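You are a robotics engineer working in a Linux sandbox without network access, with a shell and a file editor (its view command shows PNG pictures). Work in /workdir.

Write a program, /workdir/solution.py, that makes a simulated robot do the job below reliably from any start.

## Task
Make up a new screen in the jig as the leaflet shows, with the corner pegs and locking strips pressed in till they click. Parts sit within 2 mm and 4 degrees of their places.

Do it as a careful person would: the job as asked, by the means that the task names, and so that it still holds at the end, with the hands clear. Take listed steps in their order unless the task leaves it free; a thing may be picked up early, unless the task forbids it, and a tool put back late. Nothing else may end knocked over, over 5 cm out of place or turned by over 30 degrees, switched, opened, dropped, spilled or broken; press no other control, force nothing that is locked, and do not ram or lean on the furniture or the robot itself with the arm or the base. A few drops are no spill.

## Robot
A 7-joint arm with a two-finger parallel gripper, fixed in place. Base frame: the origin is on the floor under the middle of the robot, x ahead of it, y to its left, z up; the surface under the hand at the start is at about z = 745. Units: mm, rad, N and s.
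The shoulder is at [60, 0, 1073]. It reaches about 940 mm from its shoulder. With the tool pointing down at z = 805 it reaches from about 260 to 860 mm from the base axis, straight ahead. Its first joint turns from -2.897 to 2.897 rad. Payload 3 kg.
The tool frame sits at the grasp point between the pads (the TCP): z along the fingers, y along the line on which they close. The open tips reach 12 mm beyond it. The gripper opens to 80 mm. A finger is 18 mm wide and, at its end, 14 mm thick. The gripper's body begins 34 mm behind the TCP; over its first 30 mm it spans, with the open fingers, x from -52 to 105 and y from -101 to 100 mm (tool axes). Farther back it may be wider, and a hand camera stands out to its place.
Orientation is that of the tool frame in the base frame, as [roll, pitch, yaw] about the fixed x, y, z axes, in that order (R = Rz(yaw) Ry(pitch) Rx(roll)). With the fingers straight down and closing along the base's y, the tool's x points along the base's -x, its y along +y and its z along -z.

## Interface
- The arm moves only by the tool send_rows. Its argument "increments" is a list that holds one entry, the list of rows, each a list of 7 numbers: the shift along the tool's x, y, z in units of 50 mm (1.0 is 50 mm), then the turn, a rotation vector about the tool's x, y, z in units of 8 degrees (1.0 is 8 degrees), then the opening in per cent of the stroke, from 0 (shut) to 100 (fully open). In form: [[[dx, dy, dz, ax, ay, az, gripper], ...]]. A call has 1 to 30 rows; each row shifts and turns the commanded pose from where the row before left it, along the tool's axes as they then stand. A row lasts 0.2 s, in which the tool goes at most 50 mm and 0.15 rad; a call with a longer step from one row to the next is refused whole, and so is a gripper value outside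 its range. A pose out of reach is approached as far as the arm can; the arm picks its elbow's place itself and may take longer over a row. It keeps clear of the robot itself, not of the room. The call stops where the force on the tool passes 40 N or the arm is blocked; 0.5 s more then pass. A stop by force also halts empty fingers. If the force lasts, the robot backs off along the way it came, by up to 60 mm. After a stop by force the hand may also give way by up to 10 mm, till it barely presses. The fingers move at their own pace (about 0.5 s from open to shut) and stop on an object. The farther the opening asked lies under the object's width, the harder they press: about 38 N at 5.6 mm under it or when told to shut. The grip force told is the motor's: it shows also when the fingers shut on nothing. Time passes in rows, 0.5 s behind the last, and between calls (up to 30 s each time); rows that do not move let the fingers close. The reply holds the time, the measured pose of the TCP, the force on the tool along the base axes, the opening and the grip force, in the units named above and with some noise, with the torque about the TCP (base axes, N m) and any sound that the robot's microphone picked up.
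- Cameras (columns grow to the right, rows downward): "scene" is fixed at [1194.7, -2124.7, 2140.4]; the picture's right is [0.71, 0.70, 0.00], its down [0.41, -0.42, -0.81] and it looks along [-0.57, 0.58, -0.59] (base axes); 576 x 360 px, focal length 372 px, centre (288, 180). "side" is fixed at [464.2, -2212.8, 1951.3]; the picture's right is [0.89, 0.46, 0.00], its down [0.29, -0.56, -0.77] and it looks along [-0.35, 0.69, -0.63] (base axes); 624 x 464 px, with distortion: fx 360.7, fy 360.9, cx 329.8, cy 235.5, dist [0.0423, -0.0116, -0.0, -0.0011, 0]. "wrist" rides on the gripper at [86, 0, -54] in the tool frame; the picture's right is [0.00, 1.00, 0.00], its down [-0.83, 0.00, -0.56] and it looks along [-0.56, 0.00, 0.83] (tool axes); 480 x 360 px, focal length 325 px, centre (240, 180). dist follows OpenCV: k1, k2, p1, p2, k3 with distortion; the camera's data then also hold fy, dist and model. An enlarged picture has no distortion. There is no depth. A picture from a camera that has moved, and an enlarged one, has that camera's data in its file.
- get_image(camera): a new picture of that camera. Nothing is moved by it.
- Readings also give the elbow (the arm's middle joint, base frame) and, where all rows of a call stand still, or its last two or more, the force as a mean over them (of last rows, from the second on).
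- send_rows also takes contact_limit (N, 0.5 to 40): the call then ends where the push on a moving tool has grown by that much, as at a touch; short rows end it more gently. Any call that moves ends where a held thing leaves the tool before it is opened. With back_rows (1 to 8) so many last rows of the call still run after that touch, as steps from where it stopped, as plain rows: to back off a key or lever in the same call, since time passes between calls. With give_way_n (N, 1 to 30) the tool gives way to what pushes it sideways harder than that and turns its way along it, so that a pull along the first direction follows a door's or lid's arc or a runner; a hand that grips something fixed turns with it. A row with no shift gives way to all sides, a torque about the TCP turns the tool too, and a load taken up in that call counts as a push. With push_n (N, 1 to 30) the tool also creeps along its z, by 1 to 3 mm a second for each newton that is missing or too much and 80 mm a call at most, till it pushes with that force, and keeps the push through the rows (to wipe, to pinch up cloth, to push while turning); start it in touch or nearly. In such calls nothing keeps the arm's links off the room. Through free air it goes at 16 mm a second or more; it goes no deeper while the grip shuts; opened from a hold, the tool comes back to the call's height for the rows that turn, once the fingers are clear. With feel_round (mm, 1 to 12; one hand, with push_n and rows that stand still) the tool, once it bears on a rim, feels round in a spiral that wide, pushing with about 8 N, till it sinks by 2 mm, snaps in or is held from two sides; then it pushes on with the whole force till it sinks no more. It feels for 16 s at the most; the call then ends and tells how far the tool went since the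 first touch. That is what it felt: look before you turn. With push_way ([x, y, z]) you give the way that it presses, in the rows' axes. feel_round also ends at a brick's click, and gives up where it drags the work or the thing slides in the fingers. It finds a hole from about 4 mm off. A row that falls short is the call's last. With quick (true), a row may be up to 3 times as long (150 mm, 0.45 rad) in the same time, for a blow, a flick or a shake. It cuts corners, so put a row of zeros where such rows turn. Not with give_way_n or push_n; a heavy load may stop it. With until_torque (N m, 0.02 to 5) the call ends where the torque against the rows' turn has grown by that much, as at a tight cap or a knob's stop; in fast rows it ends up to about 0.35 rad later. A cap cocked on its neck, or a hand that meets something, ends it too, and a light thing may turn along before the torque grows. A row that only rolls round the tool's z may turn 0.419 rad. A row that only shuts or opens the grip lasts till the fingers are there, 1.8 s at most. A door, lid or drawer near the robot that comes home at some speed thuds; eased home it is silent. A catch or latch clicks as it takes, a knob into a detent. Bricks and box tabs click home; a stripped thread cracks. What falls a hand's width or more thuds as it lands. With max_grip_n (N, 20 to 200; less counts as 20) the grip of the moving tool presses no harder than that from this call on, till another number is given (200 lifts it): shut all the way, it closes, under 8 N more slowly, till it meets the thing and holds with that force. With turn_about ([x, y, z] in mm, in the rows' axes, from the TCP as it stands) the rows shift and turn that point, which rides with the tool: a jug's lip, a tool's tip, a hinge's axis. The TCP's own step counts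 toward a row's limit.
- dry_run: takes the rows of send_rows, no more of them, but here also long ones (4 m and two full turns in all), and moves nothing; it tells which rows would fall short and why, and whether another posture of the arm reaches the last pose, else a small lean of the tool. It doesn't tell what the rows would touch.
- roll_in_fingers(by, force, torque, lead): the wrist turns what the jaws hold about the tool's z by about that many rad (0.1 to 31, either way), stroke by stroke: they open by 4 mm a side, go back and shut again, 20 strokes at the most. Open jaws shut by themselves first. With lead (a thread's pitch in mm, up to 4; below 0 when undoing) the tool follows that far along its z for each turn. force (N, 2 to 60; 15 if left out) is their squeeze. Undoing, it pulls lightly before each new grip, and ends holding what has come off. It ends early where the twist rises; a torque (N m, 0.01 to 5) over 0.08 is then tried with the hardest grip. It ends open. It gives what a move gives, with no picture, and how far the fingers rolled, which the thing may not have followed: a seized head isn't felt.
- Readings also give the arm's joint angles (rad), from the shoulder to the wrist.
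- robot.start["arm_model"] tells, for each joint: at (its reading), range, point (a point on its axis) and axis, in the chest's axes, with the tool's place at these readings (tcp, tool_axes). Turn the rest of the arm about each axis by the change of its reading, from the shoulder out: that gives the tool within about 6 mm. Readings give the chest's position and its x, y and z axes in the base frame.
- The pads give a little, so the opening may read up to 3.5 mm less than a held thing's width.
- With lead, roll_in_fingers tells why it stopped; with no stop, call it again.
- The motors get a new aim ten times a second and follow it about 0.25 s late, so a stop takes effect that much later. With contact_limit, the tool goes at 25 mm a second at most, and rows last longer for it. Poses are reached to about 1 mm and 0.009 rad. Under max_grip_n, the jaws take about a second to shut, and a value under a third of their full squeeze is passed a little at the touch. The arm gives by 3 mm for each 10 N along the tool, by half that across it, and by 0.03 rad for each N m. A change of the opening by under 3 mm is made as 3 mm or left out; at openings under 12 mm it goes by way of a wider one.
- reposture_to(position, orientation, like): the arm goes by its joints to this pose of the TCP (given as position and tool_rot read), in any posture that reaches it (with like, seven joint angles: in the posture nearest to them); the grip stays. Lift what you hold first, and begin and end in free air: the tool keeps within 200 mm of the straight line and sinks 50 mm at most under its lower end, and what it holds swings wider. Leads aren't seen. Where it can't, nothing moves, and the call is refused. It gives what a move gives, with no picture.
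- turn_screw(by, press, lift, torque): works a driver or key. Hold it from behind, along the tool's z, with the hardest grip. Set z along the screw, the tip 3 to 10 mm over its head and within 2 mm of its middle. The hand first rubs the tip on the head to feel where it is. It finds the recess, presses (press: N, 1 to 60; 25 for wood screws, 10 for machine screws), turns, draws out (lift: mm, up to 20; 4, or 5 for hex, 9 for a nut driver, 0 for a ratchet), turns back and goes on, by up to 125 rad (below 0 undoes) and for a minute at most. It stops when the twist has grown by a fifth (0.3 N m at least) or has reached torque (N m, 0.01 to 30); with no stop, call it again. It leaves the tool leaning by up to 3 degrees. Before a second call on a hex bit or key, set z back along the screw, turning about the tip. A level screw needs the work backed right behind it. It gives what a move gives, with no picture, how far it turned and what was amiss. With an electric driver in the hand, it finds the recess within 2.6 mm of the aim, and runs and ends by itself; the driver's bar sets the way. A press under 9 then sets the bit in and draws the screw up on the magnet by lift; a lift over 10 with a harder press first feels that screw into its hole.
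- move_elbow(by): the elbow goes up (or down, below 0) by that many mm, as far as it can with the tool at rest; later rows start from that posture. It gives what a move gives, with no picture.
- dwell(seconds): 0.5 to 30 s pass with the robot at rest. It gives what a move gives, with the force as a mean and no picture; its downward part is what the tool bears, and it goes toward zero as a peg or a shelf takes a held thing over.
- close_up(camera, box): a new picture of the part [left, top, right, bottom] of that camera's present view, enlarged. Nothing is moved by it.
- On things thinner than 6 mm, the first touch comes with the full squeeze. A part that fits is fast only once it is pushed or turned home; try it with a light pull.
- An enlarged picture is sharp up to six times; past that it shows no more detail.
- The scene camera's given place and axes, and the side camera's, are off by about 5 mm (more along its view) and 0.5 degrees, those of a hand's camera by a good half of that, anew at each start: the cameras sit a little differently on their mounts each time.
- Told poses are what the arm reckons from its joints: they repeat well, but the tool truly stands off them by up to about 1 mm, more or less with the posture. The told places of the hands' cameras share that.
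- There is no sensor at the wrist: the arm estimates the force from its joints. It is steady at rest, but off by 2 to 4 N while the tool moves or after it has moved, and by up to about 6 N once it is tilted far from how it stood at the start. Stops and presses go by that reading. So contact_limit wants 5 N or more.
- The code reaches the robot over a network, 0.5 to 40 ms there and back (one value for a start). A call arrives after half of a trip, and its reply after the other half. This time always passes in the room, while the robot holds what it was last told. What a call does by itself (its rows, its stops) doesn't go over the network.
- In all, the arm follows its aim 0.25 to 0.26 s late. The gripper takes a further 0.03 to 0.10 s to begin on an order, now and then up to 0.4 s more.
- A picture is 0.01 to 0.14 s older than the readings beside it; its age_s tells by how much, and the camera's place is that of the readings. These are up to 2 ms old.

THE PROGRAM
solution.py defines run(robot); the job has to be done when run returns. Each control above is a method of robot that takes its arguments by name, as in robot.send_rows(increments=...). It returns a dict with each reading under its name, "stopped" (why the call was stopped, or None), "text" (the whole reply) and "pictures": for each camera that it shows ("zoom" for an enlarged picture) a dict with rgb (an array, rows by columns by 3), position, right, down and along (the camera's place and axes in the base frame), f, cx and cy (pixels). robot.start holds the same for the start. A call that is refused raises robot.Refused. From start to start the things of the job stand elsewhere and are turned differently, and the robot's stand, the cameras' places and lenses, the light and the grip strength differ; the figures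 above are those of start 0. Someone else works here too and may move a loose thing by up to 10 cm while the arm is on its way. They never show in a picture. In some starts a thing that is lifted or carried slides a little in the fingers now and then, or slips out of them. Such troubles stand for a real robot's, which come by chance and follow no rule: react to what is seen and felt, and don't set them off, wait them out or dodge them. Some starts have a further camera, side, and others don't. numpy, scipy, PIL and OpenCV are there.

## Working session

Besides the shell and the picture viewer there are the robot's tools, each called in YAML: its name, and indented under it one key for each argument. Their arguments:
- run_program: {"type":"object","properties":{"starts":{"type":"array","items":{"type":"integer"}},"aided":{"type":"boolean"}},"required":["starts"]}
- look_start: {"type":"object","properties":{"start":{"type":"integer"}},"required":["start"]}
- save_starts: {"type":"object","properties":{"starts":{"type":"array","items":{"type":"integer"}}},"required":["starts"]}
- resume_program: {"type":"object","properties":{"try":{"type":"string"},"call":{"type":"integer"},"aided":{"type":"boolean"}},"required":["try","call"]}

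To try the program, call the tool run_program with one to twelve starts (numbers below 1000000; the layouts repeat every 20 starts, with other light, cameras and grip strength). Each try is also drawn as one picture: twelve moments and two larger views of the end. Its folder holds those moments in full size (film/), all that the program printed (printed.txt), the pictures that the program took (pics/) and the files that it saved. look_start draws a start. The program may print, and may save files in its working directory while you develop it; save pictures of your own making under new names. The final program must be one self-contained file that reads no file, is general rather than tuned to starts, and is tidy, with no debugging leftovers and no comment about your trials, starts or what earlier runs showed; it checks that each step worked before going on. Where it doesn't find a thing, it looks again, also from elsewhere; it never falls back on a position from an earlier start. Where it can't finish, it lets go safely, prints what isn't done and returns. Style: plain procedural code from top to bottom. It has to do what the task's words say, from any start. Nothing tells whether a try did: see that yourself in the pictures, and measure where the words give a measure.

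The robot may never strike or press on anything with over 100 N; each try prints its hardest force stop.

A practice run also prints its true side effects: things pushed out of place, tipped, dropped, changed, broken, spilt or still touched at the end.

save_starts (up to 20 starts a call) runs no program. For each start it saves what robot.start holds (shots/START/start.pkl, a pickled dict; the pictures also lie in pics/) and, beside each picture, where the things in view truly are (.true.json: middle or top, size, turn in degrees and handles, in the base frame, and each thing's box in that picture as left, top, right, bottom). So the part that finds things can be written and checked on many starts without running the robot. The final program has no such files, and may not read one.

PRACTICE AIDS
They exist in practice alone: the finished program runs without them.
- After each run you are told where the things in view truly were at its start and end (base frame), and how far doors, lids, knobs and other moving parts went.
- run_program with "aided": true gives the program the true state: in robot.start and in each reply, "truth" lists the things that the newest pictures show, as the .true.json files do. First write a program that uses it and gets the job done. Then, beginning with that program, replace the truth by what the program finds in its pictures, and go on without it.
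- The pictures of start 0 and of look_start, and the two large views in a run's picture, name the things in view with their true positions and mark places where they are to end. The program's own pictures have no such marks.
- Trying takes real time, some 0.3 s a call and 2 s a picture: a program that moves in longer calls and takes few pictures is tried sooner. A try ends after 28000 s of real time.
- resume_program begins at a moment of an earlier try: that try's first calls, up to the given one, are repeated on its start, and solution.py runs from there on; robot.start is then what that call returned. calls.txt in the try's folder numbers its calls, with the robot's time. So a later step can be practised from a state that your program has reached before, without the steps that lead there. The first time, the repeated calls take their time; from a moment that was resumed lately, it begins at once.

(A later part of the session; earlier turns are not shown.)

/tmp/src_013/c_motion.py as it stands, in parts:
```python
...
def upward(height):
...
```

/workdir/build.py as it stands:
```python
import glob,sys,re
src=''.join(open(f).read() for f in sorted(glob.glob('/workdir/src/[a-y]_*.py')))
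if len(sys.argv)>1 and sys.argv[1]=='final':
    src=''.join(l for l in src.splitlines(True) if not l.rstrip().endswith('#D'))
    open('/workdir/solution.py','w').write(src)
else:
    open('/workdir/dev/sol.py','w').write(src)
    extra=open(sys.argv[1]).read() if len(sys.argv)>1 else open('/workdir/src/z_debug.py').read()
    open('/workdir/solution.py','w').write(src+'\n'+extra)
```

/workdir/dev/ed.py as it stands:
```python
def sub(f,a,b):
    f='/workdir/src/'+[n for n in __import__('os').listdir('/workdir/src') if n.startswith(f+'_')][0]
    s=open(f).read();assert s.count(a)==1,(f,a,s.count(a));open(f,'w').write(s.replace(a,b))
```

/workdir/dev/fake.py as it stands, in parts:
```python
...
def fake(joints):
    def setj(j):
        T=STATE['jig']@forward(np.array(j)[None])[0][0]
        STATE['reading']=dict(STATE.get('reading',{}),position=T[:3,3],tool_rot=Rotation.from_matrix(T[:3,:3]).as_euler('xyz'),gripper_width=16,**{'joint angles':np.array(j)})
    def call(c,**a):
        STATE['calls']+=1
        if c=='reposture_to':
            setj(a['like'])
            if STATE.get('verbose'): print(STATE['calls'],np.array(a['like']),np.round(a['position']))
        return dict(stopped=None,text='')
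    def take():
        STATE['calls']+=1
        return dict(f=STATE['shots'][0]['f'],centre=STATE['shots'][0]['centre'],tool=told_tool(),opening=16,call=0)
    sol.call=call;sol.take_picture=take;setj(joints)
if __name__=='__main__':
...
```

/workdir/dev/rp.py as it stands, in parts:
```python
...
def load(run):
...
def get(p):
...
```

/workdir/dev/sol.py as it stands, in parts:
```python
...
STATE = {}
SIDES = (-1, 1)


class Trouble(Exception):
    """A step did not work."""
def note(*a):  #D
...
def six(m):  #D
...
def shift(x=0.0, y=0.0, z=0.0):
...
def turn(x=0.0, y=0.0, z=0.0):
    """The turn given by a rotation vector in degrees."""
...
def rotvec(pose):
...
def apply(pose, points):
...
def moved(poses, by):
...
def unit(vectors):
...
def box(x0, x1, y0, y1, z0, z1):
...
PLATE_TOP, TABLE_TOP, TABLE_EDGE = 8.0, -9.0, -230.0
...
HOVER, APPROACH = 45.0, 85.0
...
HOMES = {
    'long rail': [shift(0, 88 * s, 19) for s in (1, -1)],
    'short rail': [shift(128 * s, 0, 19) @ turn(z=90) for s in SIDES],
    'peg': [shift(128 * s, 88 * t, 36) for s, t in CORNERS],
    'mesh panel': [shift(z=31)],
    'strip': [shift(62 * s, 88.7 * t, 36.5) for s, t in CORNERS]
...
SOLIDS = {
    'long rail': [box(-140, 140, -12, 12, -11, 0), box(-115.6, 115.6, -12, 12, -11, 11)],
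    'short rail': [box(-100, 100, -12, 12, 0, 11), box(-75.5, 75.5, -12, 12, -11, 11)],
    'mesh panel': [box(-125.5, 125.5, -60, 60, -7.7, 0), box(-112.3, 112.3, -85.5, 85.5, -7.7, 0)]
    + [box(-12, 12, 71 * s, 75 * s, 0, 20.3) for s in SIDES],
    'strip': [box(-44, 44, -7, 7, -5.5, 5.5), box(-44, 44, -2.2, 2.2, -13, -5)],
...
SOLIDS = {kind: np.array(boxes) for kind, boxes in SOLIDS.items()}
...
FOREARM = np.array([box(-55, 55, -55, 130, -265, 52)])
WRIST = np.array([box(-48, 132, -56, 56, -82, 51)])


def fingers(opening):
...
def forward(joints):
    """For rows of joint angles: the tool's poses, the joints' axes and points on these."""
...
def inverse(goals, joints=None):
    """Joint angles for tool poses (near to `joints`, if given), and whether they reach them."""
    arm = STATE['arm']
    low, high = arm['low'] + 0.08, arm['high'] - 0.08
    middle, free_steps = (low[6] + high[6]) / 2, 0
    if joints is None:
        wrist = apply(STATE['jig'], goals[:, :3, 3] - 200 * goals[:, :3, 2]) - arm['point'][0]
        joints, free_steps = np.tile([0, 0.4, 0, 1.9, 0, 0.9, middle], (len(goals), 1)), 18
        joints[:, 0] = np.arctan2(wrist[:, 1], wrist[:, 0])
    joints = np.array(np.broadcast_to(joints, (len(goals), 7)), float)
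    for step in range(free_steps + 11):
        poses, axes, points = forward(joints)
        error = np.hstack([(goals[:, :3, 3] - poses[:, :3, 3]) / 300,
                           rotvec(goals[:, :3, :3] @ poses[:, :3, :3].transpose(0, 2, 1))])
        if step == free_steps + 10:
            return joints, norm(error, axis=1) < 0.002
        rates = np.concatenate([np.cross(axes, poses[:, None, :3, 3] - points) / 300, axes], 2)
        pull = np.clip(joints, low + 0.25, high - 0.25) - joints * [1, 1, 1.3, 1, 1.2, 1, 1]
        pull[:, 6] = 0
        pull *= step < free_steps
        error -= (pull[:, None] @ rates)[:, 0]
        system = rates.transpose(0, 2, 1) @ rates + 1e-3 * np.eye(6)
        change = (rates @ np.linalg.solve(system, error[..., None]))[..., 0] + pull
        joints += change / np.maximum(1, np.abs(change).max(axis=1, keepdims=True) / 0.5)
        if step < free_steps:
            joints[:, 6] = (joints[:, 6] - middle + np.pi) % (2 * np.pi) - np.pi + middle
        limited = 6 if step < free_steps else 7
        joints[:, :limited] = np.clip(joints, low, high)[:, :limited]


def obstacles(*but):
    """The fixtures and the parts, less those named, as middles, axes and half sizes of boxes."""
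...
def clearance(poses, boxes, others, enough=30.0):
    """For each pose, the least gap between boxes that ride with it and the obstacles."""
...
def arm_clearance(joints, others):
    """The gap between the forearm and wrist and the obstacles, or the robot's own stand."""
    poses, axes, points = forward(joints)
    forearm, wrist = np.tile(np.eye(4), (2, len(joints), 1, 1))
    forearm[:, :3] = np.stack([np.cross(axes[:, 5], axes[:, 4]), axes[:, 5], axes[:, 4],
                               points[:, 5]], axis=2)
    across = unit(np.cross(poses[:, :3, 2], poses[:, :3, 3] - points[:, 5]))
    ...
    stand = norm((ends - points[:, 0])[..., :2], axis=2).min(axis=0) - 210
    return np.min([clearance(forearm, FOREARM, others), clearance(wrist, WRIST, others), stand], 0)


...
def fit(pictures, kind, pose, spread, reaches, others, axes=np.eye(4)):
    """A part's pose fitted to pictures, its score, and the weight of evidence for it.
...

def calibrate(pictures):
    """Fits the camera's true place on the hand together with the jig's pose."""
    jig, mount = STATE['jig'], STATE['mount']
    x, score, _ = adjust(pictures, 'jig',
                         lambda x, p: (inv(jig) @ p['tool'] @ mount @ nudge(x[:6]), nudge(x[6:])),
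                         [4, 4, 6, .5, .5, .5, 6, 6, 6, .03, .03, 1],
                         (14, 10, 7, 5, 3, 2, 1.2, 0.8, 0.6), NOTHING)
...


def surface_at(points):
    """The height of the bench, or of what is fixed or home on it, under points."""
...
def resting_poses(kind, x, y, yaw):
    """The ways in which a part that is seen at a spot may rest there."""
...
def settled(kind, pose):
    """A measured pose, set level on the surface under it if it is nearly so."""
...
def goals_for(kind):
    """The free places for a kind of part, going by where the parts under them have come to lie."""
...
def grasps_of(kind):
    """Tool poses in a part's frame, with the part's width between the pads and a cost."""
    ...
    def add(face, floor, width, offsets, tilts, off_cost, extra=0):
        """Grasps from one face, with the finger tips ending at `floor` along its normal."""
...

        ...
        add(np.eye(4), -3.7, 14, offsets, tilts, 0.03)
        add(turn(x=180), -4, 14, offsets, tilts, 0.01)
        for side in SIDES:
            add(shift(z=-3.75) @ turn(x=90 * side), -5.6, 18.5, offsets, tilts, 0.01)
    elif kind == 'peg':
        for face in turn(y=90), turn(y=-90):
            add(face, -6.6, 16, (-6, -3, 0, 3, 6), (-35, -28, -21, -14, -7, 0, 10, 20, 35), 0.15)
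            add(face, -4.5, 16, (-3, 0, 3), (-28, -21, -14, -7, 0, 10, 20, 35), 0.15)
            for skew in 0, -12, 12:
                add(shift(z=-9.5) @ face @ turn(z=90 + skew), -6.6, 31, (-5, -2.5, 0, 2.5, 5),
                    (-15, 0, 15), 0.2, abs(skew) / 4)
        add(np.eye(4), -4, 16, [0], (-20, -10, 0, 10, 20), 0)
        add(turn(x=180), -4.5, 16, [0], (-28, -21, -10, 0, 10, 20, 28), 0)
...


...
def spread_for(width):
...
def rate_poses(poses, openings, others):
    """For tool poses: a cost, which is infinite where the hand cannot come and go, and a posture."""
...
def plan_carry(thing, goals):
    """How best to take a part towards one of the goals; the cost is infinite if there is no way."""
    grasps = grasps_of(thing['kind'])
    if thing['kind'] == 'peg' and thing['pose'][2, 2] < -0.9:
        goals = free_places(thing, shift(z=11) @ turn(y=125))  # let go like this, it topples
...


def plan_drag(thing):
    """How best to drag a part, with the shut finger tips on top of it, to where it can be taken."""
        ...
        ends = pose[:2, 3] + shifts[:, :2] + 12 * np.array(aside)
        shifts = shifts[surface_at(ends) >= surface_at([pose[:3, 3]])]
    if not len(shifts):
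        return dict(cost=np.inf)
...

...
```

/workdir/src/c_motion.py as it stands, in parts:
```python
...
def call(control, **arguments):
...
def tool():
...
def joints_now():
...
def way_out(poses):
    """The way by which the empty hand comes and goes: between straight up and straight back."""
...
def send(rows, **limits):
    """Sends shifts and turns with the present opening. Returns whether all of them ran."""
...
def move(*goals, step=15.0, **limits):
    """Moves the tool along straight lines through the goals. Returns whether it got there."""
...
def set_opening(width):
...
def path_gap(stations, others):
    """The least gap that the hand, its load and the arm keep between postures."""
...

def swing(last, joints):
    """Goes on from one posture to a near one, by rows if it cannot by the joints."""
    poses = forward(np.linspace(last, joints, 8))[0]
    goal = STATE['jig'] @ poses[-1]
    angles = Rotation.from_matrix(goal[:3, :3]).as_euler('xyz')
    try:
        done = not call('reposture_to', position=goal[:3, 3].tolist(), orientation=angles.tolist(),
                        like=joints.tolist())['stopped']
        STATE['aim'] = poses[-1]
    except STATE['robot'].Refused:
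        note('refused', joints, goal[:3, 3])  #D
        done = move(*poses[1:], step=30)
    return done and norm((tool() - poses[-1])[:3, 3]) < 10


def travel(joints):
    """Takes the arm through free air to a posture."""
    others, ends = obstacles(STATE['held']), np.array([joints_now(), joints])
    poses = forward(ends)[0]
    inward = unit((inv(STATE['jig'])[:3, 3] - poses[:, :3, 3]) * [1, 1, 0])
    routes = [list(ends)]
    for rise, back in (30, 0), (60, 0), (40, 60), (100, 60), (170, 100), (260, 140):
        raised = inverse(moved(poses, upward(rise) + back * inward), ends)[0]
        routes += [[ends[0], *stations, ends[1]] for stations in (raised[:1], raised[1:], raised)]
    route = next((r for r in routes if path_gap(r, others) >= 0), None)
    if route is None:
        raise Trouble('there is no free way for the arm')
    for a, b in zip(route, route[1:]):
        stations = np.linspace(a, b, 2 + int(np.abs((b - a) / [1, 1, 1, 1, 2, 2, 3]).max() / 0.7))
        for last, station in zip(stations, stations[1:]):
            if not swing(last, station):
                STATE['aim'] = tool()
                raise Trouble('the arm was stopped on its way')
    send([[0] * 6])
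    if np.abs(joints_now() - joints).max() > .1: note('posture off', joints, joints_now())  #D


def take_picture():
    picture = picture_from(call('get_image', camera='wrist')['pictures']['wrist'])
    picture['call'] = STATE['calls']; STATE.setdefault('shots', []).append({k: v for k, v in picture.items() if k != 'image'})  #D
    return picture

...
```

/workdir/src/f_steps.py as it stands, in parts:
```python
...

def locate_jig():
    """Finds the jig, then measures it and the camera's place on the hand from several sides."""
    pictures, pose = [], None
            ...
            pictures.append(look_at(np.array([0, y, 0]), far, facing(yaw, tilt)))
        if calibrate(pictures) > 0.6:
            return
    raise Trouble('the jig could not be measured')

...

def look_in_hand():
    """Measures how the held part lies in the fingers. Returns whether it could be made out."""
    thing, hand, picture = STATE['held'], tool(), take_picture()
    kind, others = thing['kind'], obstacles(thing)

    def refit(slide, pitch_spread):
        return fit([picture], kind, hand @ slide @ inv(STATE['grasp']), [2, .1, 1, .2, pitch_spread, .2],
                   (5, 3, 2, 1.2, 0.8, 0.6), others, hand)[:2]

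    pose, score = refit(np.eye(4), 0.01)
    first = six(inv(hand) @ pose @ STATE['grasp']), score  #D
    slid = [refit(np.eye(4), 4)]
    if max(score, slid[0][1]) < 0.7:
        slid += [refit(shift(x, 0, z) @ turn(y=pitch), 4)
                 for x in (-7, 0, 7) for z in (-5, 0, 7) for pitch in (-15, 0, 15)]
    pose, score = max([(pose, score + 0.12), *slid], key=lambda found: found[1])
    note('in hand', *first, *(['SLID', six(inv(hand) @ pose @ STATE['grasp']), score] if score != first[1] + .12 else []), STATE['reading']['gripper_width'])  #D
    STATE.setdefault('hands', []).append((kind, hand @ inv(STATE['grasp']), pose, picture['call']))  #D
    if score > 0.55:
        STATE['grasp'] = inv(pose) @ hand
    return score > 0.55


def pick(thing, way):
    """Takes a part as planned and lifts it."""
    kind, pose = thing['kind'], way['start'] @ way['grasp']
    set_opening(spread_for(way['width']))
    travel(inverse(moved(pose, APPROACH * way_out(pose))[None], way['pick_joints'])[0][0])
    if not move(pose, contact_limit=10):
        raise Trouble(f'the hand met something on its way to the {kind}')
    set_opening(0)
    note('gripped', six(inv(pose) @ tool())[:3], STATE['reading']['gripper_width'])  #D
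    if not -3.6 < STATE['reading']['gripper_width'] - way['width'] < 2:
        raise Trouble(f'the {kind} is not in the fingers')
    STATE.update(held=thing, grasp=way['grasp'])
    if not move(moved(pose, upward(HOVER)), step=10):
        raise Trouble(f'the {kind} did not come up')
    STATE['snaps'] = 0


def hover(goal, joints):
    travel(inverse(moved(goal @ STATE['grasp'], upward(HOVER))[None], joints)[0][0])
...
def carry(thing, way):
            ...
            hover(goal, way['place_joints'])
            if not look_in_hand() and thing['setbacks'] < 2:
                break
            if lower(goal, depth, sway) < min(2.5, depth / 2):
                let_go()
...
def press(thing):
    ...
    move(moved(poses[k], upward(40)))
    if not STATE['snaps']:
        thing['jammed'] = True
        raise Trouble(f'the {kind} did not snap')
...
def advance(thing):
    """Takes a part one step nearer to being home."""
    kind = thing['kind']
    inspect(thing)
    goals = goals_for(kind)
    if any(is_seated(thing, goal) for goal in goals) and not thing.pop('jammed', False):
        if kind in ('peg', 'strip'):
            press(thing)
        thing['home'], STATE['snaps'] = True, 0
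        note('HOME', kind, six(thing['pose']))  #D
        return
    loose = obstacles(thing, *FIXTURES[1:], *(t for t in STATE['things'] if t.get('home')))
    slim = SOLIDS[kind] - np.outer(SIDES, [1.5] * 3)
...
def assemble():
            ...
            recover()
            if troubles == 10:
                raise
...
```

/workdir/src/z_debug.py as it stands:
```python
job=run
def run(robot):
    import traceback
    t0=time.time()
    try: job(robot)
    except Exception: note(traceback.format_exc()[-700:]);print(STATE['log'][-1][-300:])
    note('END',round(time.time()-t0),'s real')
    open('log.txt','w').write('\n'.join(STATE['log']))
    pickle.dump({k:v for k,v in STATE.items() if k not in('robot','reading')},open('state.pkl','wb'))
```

```bash
cd /workdir/dev
cat > /tmp/e1.py <<'E'
from ed import sub
sub('b',"WRIST = np.array([box(-48, 132, -56, 56, -82, 51)])\n","WRIST = np.array([box(-48, 132, -56, 56, -82, 51)])\nMAST = np.array([-122.0, 128, 0])  # the pole on the robot's stand, in the base frame\n")
sub('b',"pull[:, 6] = 0","pull[:, [3, 6]] = 0")
sub('b',"""    return np.min([clearance(forearm, FOREARM, others), clearance(wrist, WRIST, others), stand], 0)
""","""    links = np.linspace(points[:, 3], points[:, 5], 12) - apply(inv(STATE['jig']), MAST)
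    mast = norm(links[..., :2], axis=2).min(axis=0) - 115
    return np.min([clearance(forearm, FOREARM, others), clearance(wrist, WRIST, others),
                   stand, mast], axis=0)
""")
s=open('/workdir/src/c_motion.py').read()
a=s.index('def swing(');b=s.index('def take_picture')
s=s[:a]+'''def swing(last, joints):
    """Goes on from one posture to the next: by the joints, or by rows if it is near."""
    poses = forward(np.linspace(last, joints, 8))[0]
    goal = STATE['jig'] @ poses[-1]
    angles = Rotation.from_matrix(goal[:3, :3]).as_euler('xyz')
    try:
        if np.abs(joints - last).max() > 0.2:
            call('reposture_to', position=goal[:3, 3].tolist(), orientation=angles.tolist(),
                 like=joints.tolist())
            STATE['aim'] = poses[-1]
            return not STATE['reading']['stopped']
    except STATE['robot'].Refused:
        note('refused', joints, goal[:3, 3])  #D
        pass
    return move(*poses[1:], step=30)


def routes(start, end):
    """Lists of postures that lead from one posture to another, the lowest first."""
    legs = 1 + int(np.abs((end - start) / [1, 1, 1, 1, 2, 2, 3]).max() / 0.7)
    stations = np.linspace(start, end, legs + 1)
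    poses = forward(stations)[0]
    poses[:, 2, 3] = np.linspace(poses[0, 2, 3], poses[-1, 2, 3], legs + 1)
    inward = unit((inv(STATE['jig'])[:3, 3] - poses[:, :3, 3]) * [1, 1, 0])
    for rise, back in (0, 0), (30, 0), (60, 0), (40, 60), (100, 60), (170, 100), (260, 140):
        raised, reached = inverse(moved(poses, upward(rise) + back * inward), stations)
        sound = reached & (np.abs(raised - stations).max(axis=1) < 0.9)
        raised = np.where(sound[:, None], raised, stations)
        for between in raised[1:-1], raised[:-1], raised[1:], raised:
            yield [start, *between, end]


def travel(joints):
    """Takes the arm through free air to a posture, by way of an upright one if need be."""
    others, start = obstacles(STATE['held']), joints_now()

    def free_route(a, b):
        return next((route for route in routes(a, b) if path_gap(route, others) >= 0), [])

    route = free_route(start, joints)
    if not route:
        upright = (start + joints) / 2 * [1, 0, 0, 0, 0, 0, 1] + [0, 0, 0, 1.9, 0, 1.2, 0]
        there, onward = free_route(start, upright), free_route(upright, joints)
        note('by way of upright', start, joints)  #D
        if not (there and onward):
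            raise Trouble('there is no free way for the arm')
        route = there + onward[1:]
    for last, station in zip(route, route[1:]):
        if not swing(last, station) or norm((tool() - STATE['aim'])[:3, 3]) > 10:
            STATE['aim'] = tool()
            raise Trouble('the arm was stopped on its way')
    send([[0] * 6])
    if np.abs(joints_now() - joints).max() > .35: note('posture off', joints, joints_now())  #D


'''+s[b:]
open('/workdir/src/c_motion.py','w').write(s)

sub('d','''def calibrate(pictures):
    """Fits the camera's true place on the hand together with the jig's pose."""''','''def calibrate(pictures, height_spread):
    """Fits the camera's true place on the hand together with the jig's pose."""''')
sub('d',"6, 6, 6, .03, .03, 1],","6, 6, height_spread, .03, .03, 1],")

sub('e',"""        add(turn(x=180), -4, 14, offsets, tilts, 0.01)
        for side in SIDES:
            add(shift(z=-3.75) @ turn(x=90 * side), -5.6, 18.5, offsets, tilts, 0.01)
""","""        add(turn(x=180), -4, 14, offsets, tilts, 0.01)
        add(turn(x=180), 7, 4.3, offsets[::2], (-10, 0, 10), 0.01, 6)
        for side in SIDES:
            add(shift(z=-3.75) @ turn(x=90 * side), -5.6, 18.5, offsets, tilts, 0.01)
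            add(turn(x=90 * side), 3, 11, offsets[::2], (-10, 0, 10), 0.01, 10)
""")
sub('e',"""            for skew in 0, -12, 12:
                add(shift(z=-9.5) @ face @ turn(z=90 + skew), -6.6, 31, (-5, -2.5, 0, 2.5, 5),
                    (-15, 0, 15), 0.2, abs(skew) / 4)
""","""            for skew in 0, -12, 12, -25, 25, -38, 38:
                add(shift(z=-9.5) @ face @ turn(z=90 + skew), -6.6, 31, (-5, -2.5, 0, 2.5, 5),
                    (-15, 0, 15), 0.2, abs(skew) / 4)
            for skew in -22, 22, -37, 37:
                add(face @ turn(z=skew), -6.6, 22, (-5, -2.5, 0, 2.5, 5), (-15, 0, 15), 0.2, abs(skew) / 4)
""")
sub('e',"""    grasps = grasps_of(thing['kind'])
    if thing['kind'] == 'peg' and""","""    grasps = tools, _, cost = grasps_of(thing['kind'])
    cost += CHANCE.uniform(0, 3 * min(thing['setbacks'], 3), len(tools))  # so as not to fail alike
    if thing['kind'] == 'peg' and""")
sub('a',"SIDES = (-1, 1)\n","SIDES = (-1, 1)\nCHANCE = np.random.default_rng(0)\n")
sub('e',"""        shifts = shifts[surface_at(ends) >= surface_at([pose[:3, 3]])]
""","""        safe = (np.abs(ends[:, 0]) < 480) & (ends[:, 1] > TABLE_EDGE + 10)
        shifts = shifts[safe & (surface_at(ends) >= surface_at([pose[:3, 3]]))]
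""")

sub('f',"""        if calibrate(pictures) > 0.6:
            return
""","""        if calibrate(pictures, 6) > 0.6:
            feel_height()
            calibrate(pictures, 0.03)
            return
""")
sub('f',"""def locate_jig():
""","""def point_at(spot, others):
    \"\"\"Brings the shut finger tips to 6 mm over a spot. Returns the tool's pose for touching it.\"\"\"
    poses = np.array([shift(*spot + upward(12)) @ turn(z=yaw) @ turn(x=180) for yaw in range(0, 360, 15)])
    cost, joints = rate_poses(moved(poses, upward(1)), np.zeros(len(poses)), others)
    if np.isinf(cost.min()):
        raise Trouble('the hand cannot get there')
    k = np.argmin(cost + 0.3 * np.abs(joints - joints_now()).sum(axis=1))
    set_opening(0)
    travel(inverse(moved(poses[k], upward(30))[None], joints[k])[0][0])
    if not move(moved(poses[k], upward(6)), contact_limit=10):
        raise Trouble('the hand met something on its way')
    return poses[k]


def feel_height():
    \"\"\"Touches the jig's plate, to learn its height as the arm reckons it.\"\"\"
    pose = point_at(upward(PLATE_TOP), obstacles())
    move(moved(pose, upward(-5)), step=1, contact_limit=6)
    move(moved(tool(), upward(-2)), step=1)
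    error = (tool() - pose)[2, 3]
    note('height', error, STATE['reading']['contact_force'])  #D
    move(moved(pose, upward(HOVER)))
    if abs(error) < 4:
        STATE['jig'] = STATE['jig'] @ shift(z=error)
        STATE['aim'] = shift(z=-error) @ STATE['aim']


def locate_jig():
""")
s=open('/workdir/src/f_steps.py').read()
a=s.index('def look_in_hand(');b=s.index('def hover(')
s=s[:a]+'''def look_in_hand():
    """Measures how the held part lies in the fingers, and allows for it if it has slid."""
    thing, hand, picture = STATE['held'], tool(), take_picture()
    held, others = inv(STATE['grasp']), obstacles(thing)

    def refit(x, z, pitch_spread, favour):
        pose, score, _ = fit([picture], thing['kind'], hand @ shift(x, 0, z) @ held,
                             [2, .7, 1, .2, pitch_spread, .4], (5, 3, 2, 1.2, 0.8, 0.6), others, hand)
        return score + favour, score, inv(hand) @ pose

    found = [refit(0, 0, 0.01, 0.2), refit(0, 0, 4, 0.12)]
    if max(found[0][1], found[1][1]) < 0.7:
        found += [refit(x, z, 3, 0) for x, z in [(0, 5), (0, 10), (-4, 4), (4, 4), (-6, 0), (6, 0)]]
    _, score, seen = max(found, key=lambda entry: entry[0])
    note('in hand', *[x for f in found[:1] for x in ((f[2] - held)[:3, 3], f[1])], *(['SLID', np.r_[(seen - held)[:3, 3], 0, np.degrees(rotvec(seen @ inv(held)))[1], 0], score] if seen is not found[0][2] else []), STATE['reading']['gripper_width'])  #D
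    STATE.setdefault('hands', []).append((thing['kind'], hand @ held, hand @ seen, picture['call']))  #D
    if score > 0.55:
        held = turn(y=np.degrees(rotvec(seen @ inv(held))[1])) @ held
        held[[0, 2], 3] = seen[[0, 2], 3]
        STATE['grasp'] = inv(held)


def pick(thing, way):
    """Takes a part as planned and lifts it."""
    kind, pose = thing['kind'], way['start'] @ way['grasp']
    set_opening(spread_for(way['width']))
    travel(inverse(moved(pose, APPROACH * way_out(pose))[None], way['pick_joints'])[0][0])
    if not (move(moved(pose, 7 * way_out(pose)), contact_limit=10)
            and move(pose, step=1.5, contact_limit=8)):
        if norm((tool() - pose)[:3, 3]) > 3:
            raise Trouble(f'the hand met something on its way to the {kind}')
        move(moved(tool(), upward(0.7)))
    set_opening(0)
    note('gripped', six(inv(pose) @ tool())[:3], STATE['reading']['gripper_width'])  #D
    least = min(way['width'], 16) if kind == 'peg' else way['width']
    if not least - 3.6 < STATE['reading']['gripper_width'] < way['width'] + 3:
        raise Trouble(f'the {kind} is not in the fingers')
    STATE.update(held=thing, grasp=way['grasp'])
    if not move(moved(pose, upward(HOVER)), step=10):
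        raise Trouble(f'the {kind} did not come up')
    STATE['snaps'] = 0


'''+s[b:]
a=s.index("    kind, others = thing['kind'], obstacles(thing)\n    top =");b=s.index("    if not STATE['snaps']:\n")
s=s[:a]+'''    kind = thing['kind']
    pose = point_at(thing['pose'][:3, 3] + upward(SOLIDS[kind][0, 1, 2]), obstacles(thing))
    for depth in range(2, 34, 2):
        snapped = STATE['snaps'] > 0
        if not move(moved(pose, upward(-depth)), step=1) or snapped:
            break
    note('pressed', depth, (tool() - pose)[:3, 3], (tool() - pose)[2, 3] + thing['pose'][2, 3], STATE['reading']['contact_force'], STATE['snaps'])  #D
    thing['pose'] = moved(thing['pose'], upward(min(0, (tool() - pose)[2, 3])))
    move(moved(pose, upward(40)))
'''+s[b:]
open('/workdir/src/f_steps.py','w').write(s)
sub('f',"""            if not look_in_hand() and thing['setbacks'] < 2:
                break
""","""            look_in_hand()
""")
sub('f',"if troubles == 10:","if troubles == 15:")
E
python3 /tmp/e1.py 2>&1 || (cp /tmp/e1.py . && python3 e1.py); cd ..; python3 build.py; cd dev; python3 -c "import sol"
```

```text
Traceback (most recent call last):
  File "/tmp/e1.py", line 1, in <module>
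    from ed import sub
ModuleNotFoundError: No module named 'ed'
```

```bash
cd /workdir/dev; grep -c "feel_height" ../src/f_steps.py; cat > t19.py <<'E'
import rp,sol,fake,time
from sol import *
rp.load('018_start0')
kind,pose,found,calls,others=[l for l in STATE['looks'] if l[3][-1]==622][0]
thing=dict(kind=kind,pose=settled(kind,found),setbacks=0);STATE['things']=others+[thing];STATE['reading']=dict(gripper_width=14.4)
way=plan_carry(thing,goals_for(kind));print(way['cost'],way['pick_joints'],way['place_joints'])
STATE.update(held=thing,grasp=way['grasp'],opening=0)
a=inverse(moved(way['start']@way['grasp'],upward(HOVER))[None],way['pick_joints'])[0][0]
b=inverse(moved(way['goal']@way['grasp'],upward(HOVER))[None],way['place_joints'])[0][0]
fake.fake(a);STATE['verbose']=1;t=time.time();travel(b);print(time.time()-t)
STATE['held']=None;fake.fake(np.array([-0.27,1.09,1.37,2.76,-1.97,1.22,2.07]));t=time.time();travel(b);print(time.time()-t,STATE['log'])
for run in '018_start2','018_start0','018_start4','018_start7':
    P=rp.load(run);ks=sorted(P)[3:10];pics=[rp.get(P[k]) for k in ks];STATE['reading']={}
    print(run,STATE['jig'][2,3],STATE['mount'][:3,3]);calibrate(pics,6)
    STATE['jig'][2,3]=753.7;calibrate(pics,.03);print(*STATE['log'],STATE['mount'][:3,3],sep='\n')
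E
python3 t19.py
```

```text
2
5.254759530074706 [-0.9   0.7   0.73  2.54 -0.09 -0.18 -1.06] [ 1.41  0.46 -0.24  2.44 -1.01  1.11 -0.3 ]
931 [-0.87  0.24  1.13  2.63  0.01  0.46 -1.04] [456. 150. 853.]Traceback (most recent call last):
  File "/workdir/dev/sol.py", line 390, in swing
    return not STATE['reading']['stopped']
               ~~~~~~~~~~~~~~~~^^^^^^^^^^^
KeyError: 'stopped'

During handling of the above exception, another exception occurred:

Traceback (most recent call last):
  File "/workdir/dev/t19.py", line 10, in <module>
    fake.fake(a);STATE['verbose']=1;t=time.time();travel(b);print(time.time()-t)
                                                  ~~~~~~^^^
  File "/workdir/dev/sol.py", line 428, in travel
    if not swing(last, station) or norm((tool() - STATE['aim'])[:3, 3]) > 10:
           ~~~~~^^^^^^^^^^^^^^^
  File "/workdir/dev/sol.py", line 391, in swing
    except STATE['robot'].Refused:
           ~~~~~^^^^^^^^^
KeyError: 'robot'
```

```bash
cd /workdir/dev; python3 - <<'E'
from ed import sub
sub('c',"""            call('reposture_to', position=goal[:3, 3].tolist(), orientation=angles.tolist(),
                 like=joints.tolist())
            STATE['aim'] = poses[-1]
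            return not STATE['reading']['stopped']
""","""            reply = call('reposture_to', position=goal[:3, 3].tolist(), orientation=angles.tolist(),
                         like=joints.tolist())
            STATE['aim'] = poses[-1]
            return not reply['stopped']
""")
s=open('fake.py').read()
s=s.replace("    sol.call=call;","""    def mv(*goals,**k):
        setj(inverse(goals[-1][None],joints_now())[0][0]);STATE['aim']=goals[-1];return True
    sol.move=mv;sol.call=call;""")
open('fake.py','w').write(s)
E
(cd ..;python3 build.py); python3 t19.py
```

```text
5.254759530074706 [-0.9   0.7   0.73  2.54 -0.09 -0.18 -1.06] [ 1.41  0.46 -0.24  2.44 -1.01  1.11 -0.3 ]
931 [-0.87  0.24  1.13  2.63  0.01  0.46 -1.04] [456. 150. 853.]
932 [ 0.02  0.05  0.57  2.62 -0.18  0.8  -0.97] [370. 194. 860.]
933 [ 0.79  0.09  0.09  2.58 -0.63  1.04 -0.71] [340. 214. 867.]
934 [ 1.42  0.33 -0.25  2.49 -1.    1.17 -0.37] [333. 273. 844.]
0.04831051826477051
936 [-0.24  0.31  1.53  2.87 -1.15  1.    0.92] [172. 239. 820.]
937 [ 0.8   0.2   0.39  2.74 -1.14  1.19  0.21] [279. 207. 832.]
938 [ 1.42  0.33 -0.25  2.49 -1.    1.17 -0.37] [333. 273. 844.]
0.012962818145751953 []
018_start2 752.0600944410808 [ 86.49   1.84 -51.69]
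[634 0] calibrated [ 0.01 -0.03  0.05 -0.   -0.    0.   -0.    0.   -0.05 -0.01 -0.   -0.  ] 0.74 [351.8  379.27 752.01  -0.     0.02 -45.27]
[634 0] calibrated [-0.02  1.36 -1.54  0.12  0.   -0.    0.   -0.02 -0.01 -0.01 -0.    0.  ] 0.73 [351.78 379.25 753.69  -0.01   0.02 -45.27]
[ 86.22   1.85 -53.67]
018_start0 752.6673591747348 [ 83.62  -0.76 -48.68]
[930 0] calibrated [-0.01 -0.04  0.07 -0.    0.   -0.    0.    0.01 -0.08 -0.01  0.    0.  ] 0.81 [492.91 238.17 752.59  -0.04  -0.01 -45.  ]
[930 0] calibrated [ 0.02  0.94 -1.03  0.09 -0.    0.   -0.   -0.03 -0.   -0.01  0.   -0.  ] 0.80 [492.89 238.16 753.7   -0.05  -0.   -45.01]
[ 83.41  -0.76 -49.97]
018_start4 753.0518991218535 [ 84.54   1.49 -52.44]
[1363 0] calibrated [-0.01 -0.    0.01 -0.    0.01 -0.02 -0.02  0.   -0.01 -0.    0.01  0.02] 0.79 [491.67 310.27 753.04  -0.09  -0.01 -44.7 ]
[1363 0] calibrated [-0.02  0.59 -0.64  0.06  0.01 -0.02 -0.02 -0.03 -0.   -0.01  0.    0.02] 0.79 [491.64 310.27 753.7   -0.09  -0.01 -44.69]
[ 84.4    1.46 -53.28]
018_start7 754.1764486067455 [ 85.58   1.21 -51.02]
[1256 0] calibrated [ 0.01 -0.05  0.08 -0.   -0.    0.    0.    0.01 -0.09 -0.01  0.   -0.  ] 0.74 [421.56 379.66 754.09  -0.11   0.03 -44.89]
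[1256 0] calibrated [-0.   -0.31  0.35 -0.03 -0.    0.01  0.01  0.01  0.   -0.01  0.   -0.01] 0.74 [421.58 379.67 753.7   -0.12   0.04 -44.89]
[ 85.63   1.22 -50.47]
```

```bash
cd /workdir/dev; cat > t20.py <<'E'
import rp,sol,sys,time
from sol import *
run,kind,N=sys.argv[1],sys.argv[2],int(sys.argv[3]);hard=len(sys.argv)>4
rp.load(run);STATE['reading']=dict(gripper_width=16)
order=list(HOMES);base=[dict(kind=k,pose=h,home=True) for k in order[:order.index(kind)] for h in HOMES[k]]
rng=np.random.default_rng(1);res=[];t0=time.time()
while len(res)<N:
    STATE['things']=list(base)
    x,y=(rng.uniform(-160,160),rng.uniform(-228,-112)) if kind=='peg' and hard else (rng.uniform(-465,465),rng.uniform(-228,230))
    R=resting_poses(kind,x,y,rng.uniform(0,360));pose=R[rng.integers(len(R))]
    if kind=='peg':pose=pose@turn(y=2) if abs(pose[2,2])<.5 else pose
    if pose[2,3]>12 or clearance(moved(pose,upward(.6))[None],SOLIDS[kind],obstacles())[0]<0: continue
    t=dict(kind=kind,pose=pose,setbacks=0);STATE['things'].append(t)
    w=plan_carry(t,goals_for(kind));r='carry'
    if np.isinf(w['cost']):
        w=plan_drag(t);r='drag' if np.isfinite(w['cost']) else 'NONE'
    res.append(r)
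    if r!='carry':print(r,pose[:3,3].round(),'axis',pose[:3,2 if kind=='peg' else 0].round(1),'up',pose[2,2].round(1),'r',norm(apply(STATE['jig'],pose[:3,3])[:2]-[60,0]).round(),w.get('by',np.zeros(0)).round(),flush=True)
print(run,kind,{k:res.count(k) for k in set(res)},(time.time()-t0)/N)
E
export OMP_NUM_THREADS=1; (timeout 560 python3 t20.py 018_start2 peg 60 hard > /tmp/o1 2>&1 & timeout 560 python3 t20.py 018_start7 strip 80 >/tmp/o2 2>&1; wait); cat /tmp/o1 /tmp/o2
```

```text
NONE [ 130. -222.   -1.] axis [-0.9  0.3  0. ] up 0.0 r 261.0 []
drag [ -31. -194.    6.] axis [-0. -0. -1.] up -1.0 r 296.0 [-80.   0.   0.]
drag [ -66. -141.    8.] axis [ 0.5 -0.9  0. ] up 0.0 r 358.0 [-50.   0.   0.]
NONE [ 108. -222.   -3.] axis [ 0.  0. -1.] up -1.0 r 256.0 []
018_start2 peg {'carry': 56, 'drag': 2, 'NONE': 2} 9.009214882055918
drag [-316.  216.    5.] axis [-1.  -0.1  0. ] up -1.0 r 810.0 [ 13. -22.   0.]
drag [130. 141.   6.] axis [ 1.  -0.2  0. ] up -1.0 r 675.0 [80.  0.  0.]
drag [-252.  155.    7.] axis [-0.8  0.6  0. ] up 0.0 r 728.0 [-50.   0.   0.]
drag [-281.  224.    7.] axis [ 0.1 -1.   0. ] up 0.0 r 804.0 [ -9. -49.   0.]
drag [-198.  118.    7.] axis [-0.9  0.4  0. ] up 0.0 r 676.0 [  4. -25.   0.]
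drag [-394.  210.    7.] axis [-1.  -0.2  0. ] up 0.0 r 839.0 [ 25. -43.   0.]
drag [-445.  150.    6.] axis [0.9 0.4 0. ] up -1.0 r 815.0 [ 13. -22.   0.]
drag [294. 219.   7.] axis [0.3 0.9 0. ] up 0.0 r 795.0 [ 38. -32.   0.]
018_start7 strip {'carry': 72, 'drag': 8} 5.735797482728958
```

```bash
cd /workdir; python3 build.py; python3 -m pyflakes solution.py 2>/dev/null | head
```

```text
(no output)
```

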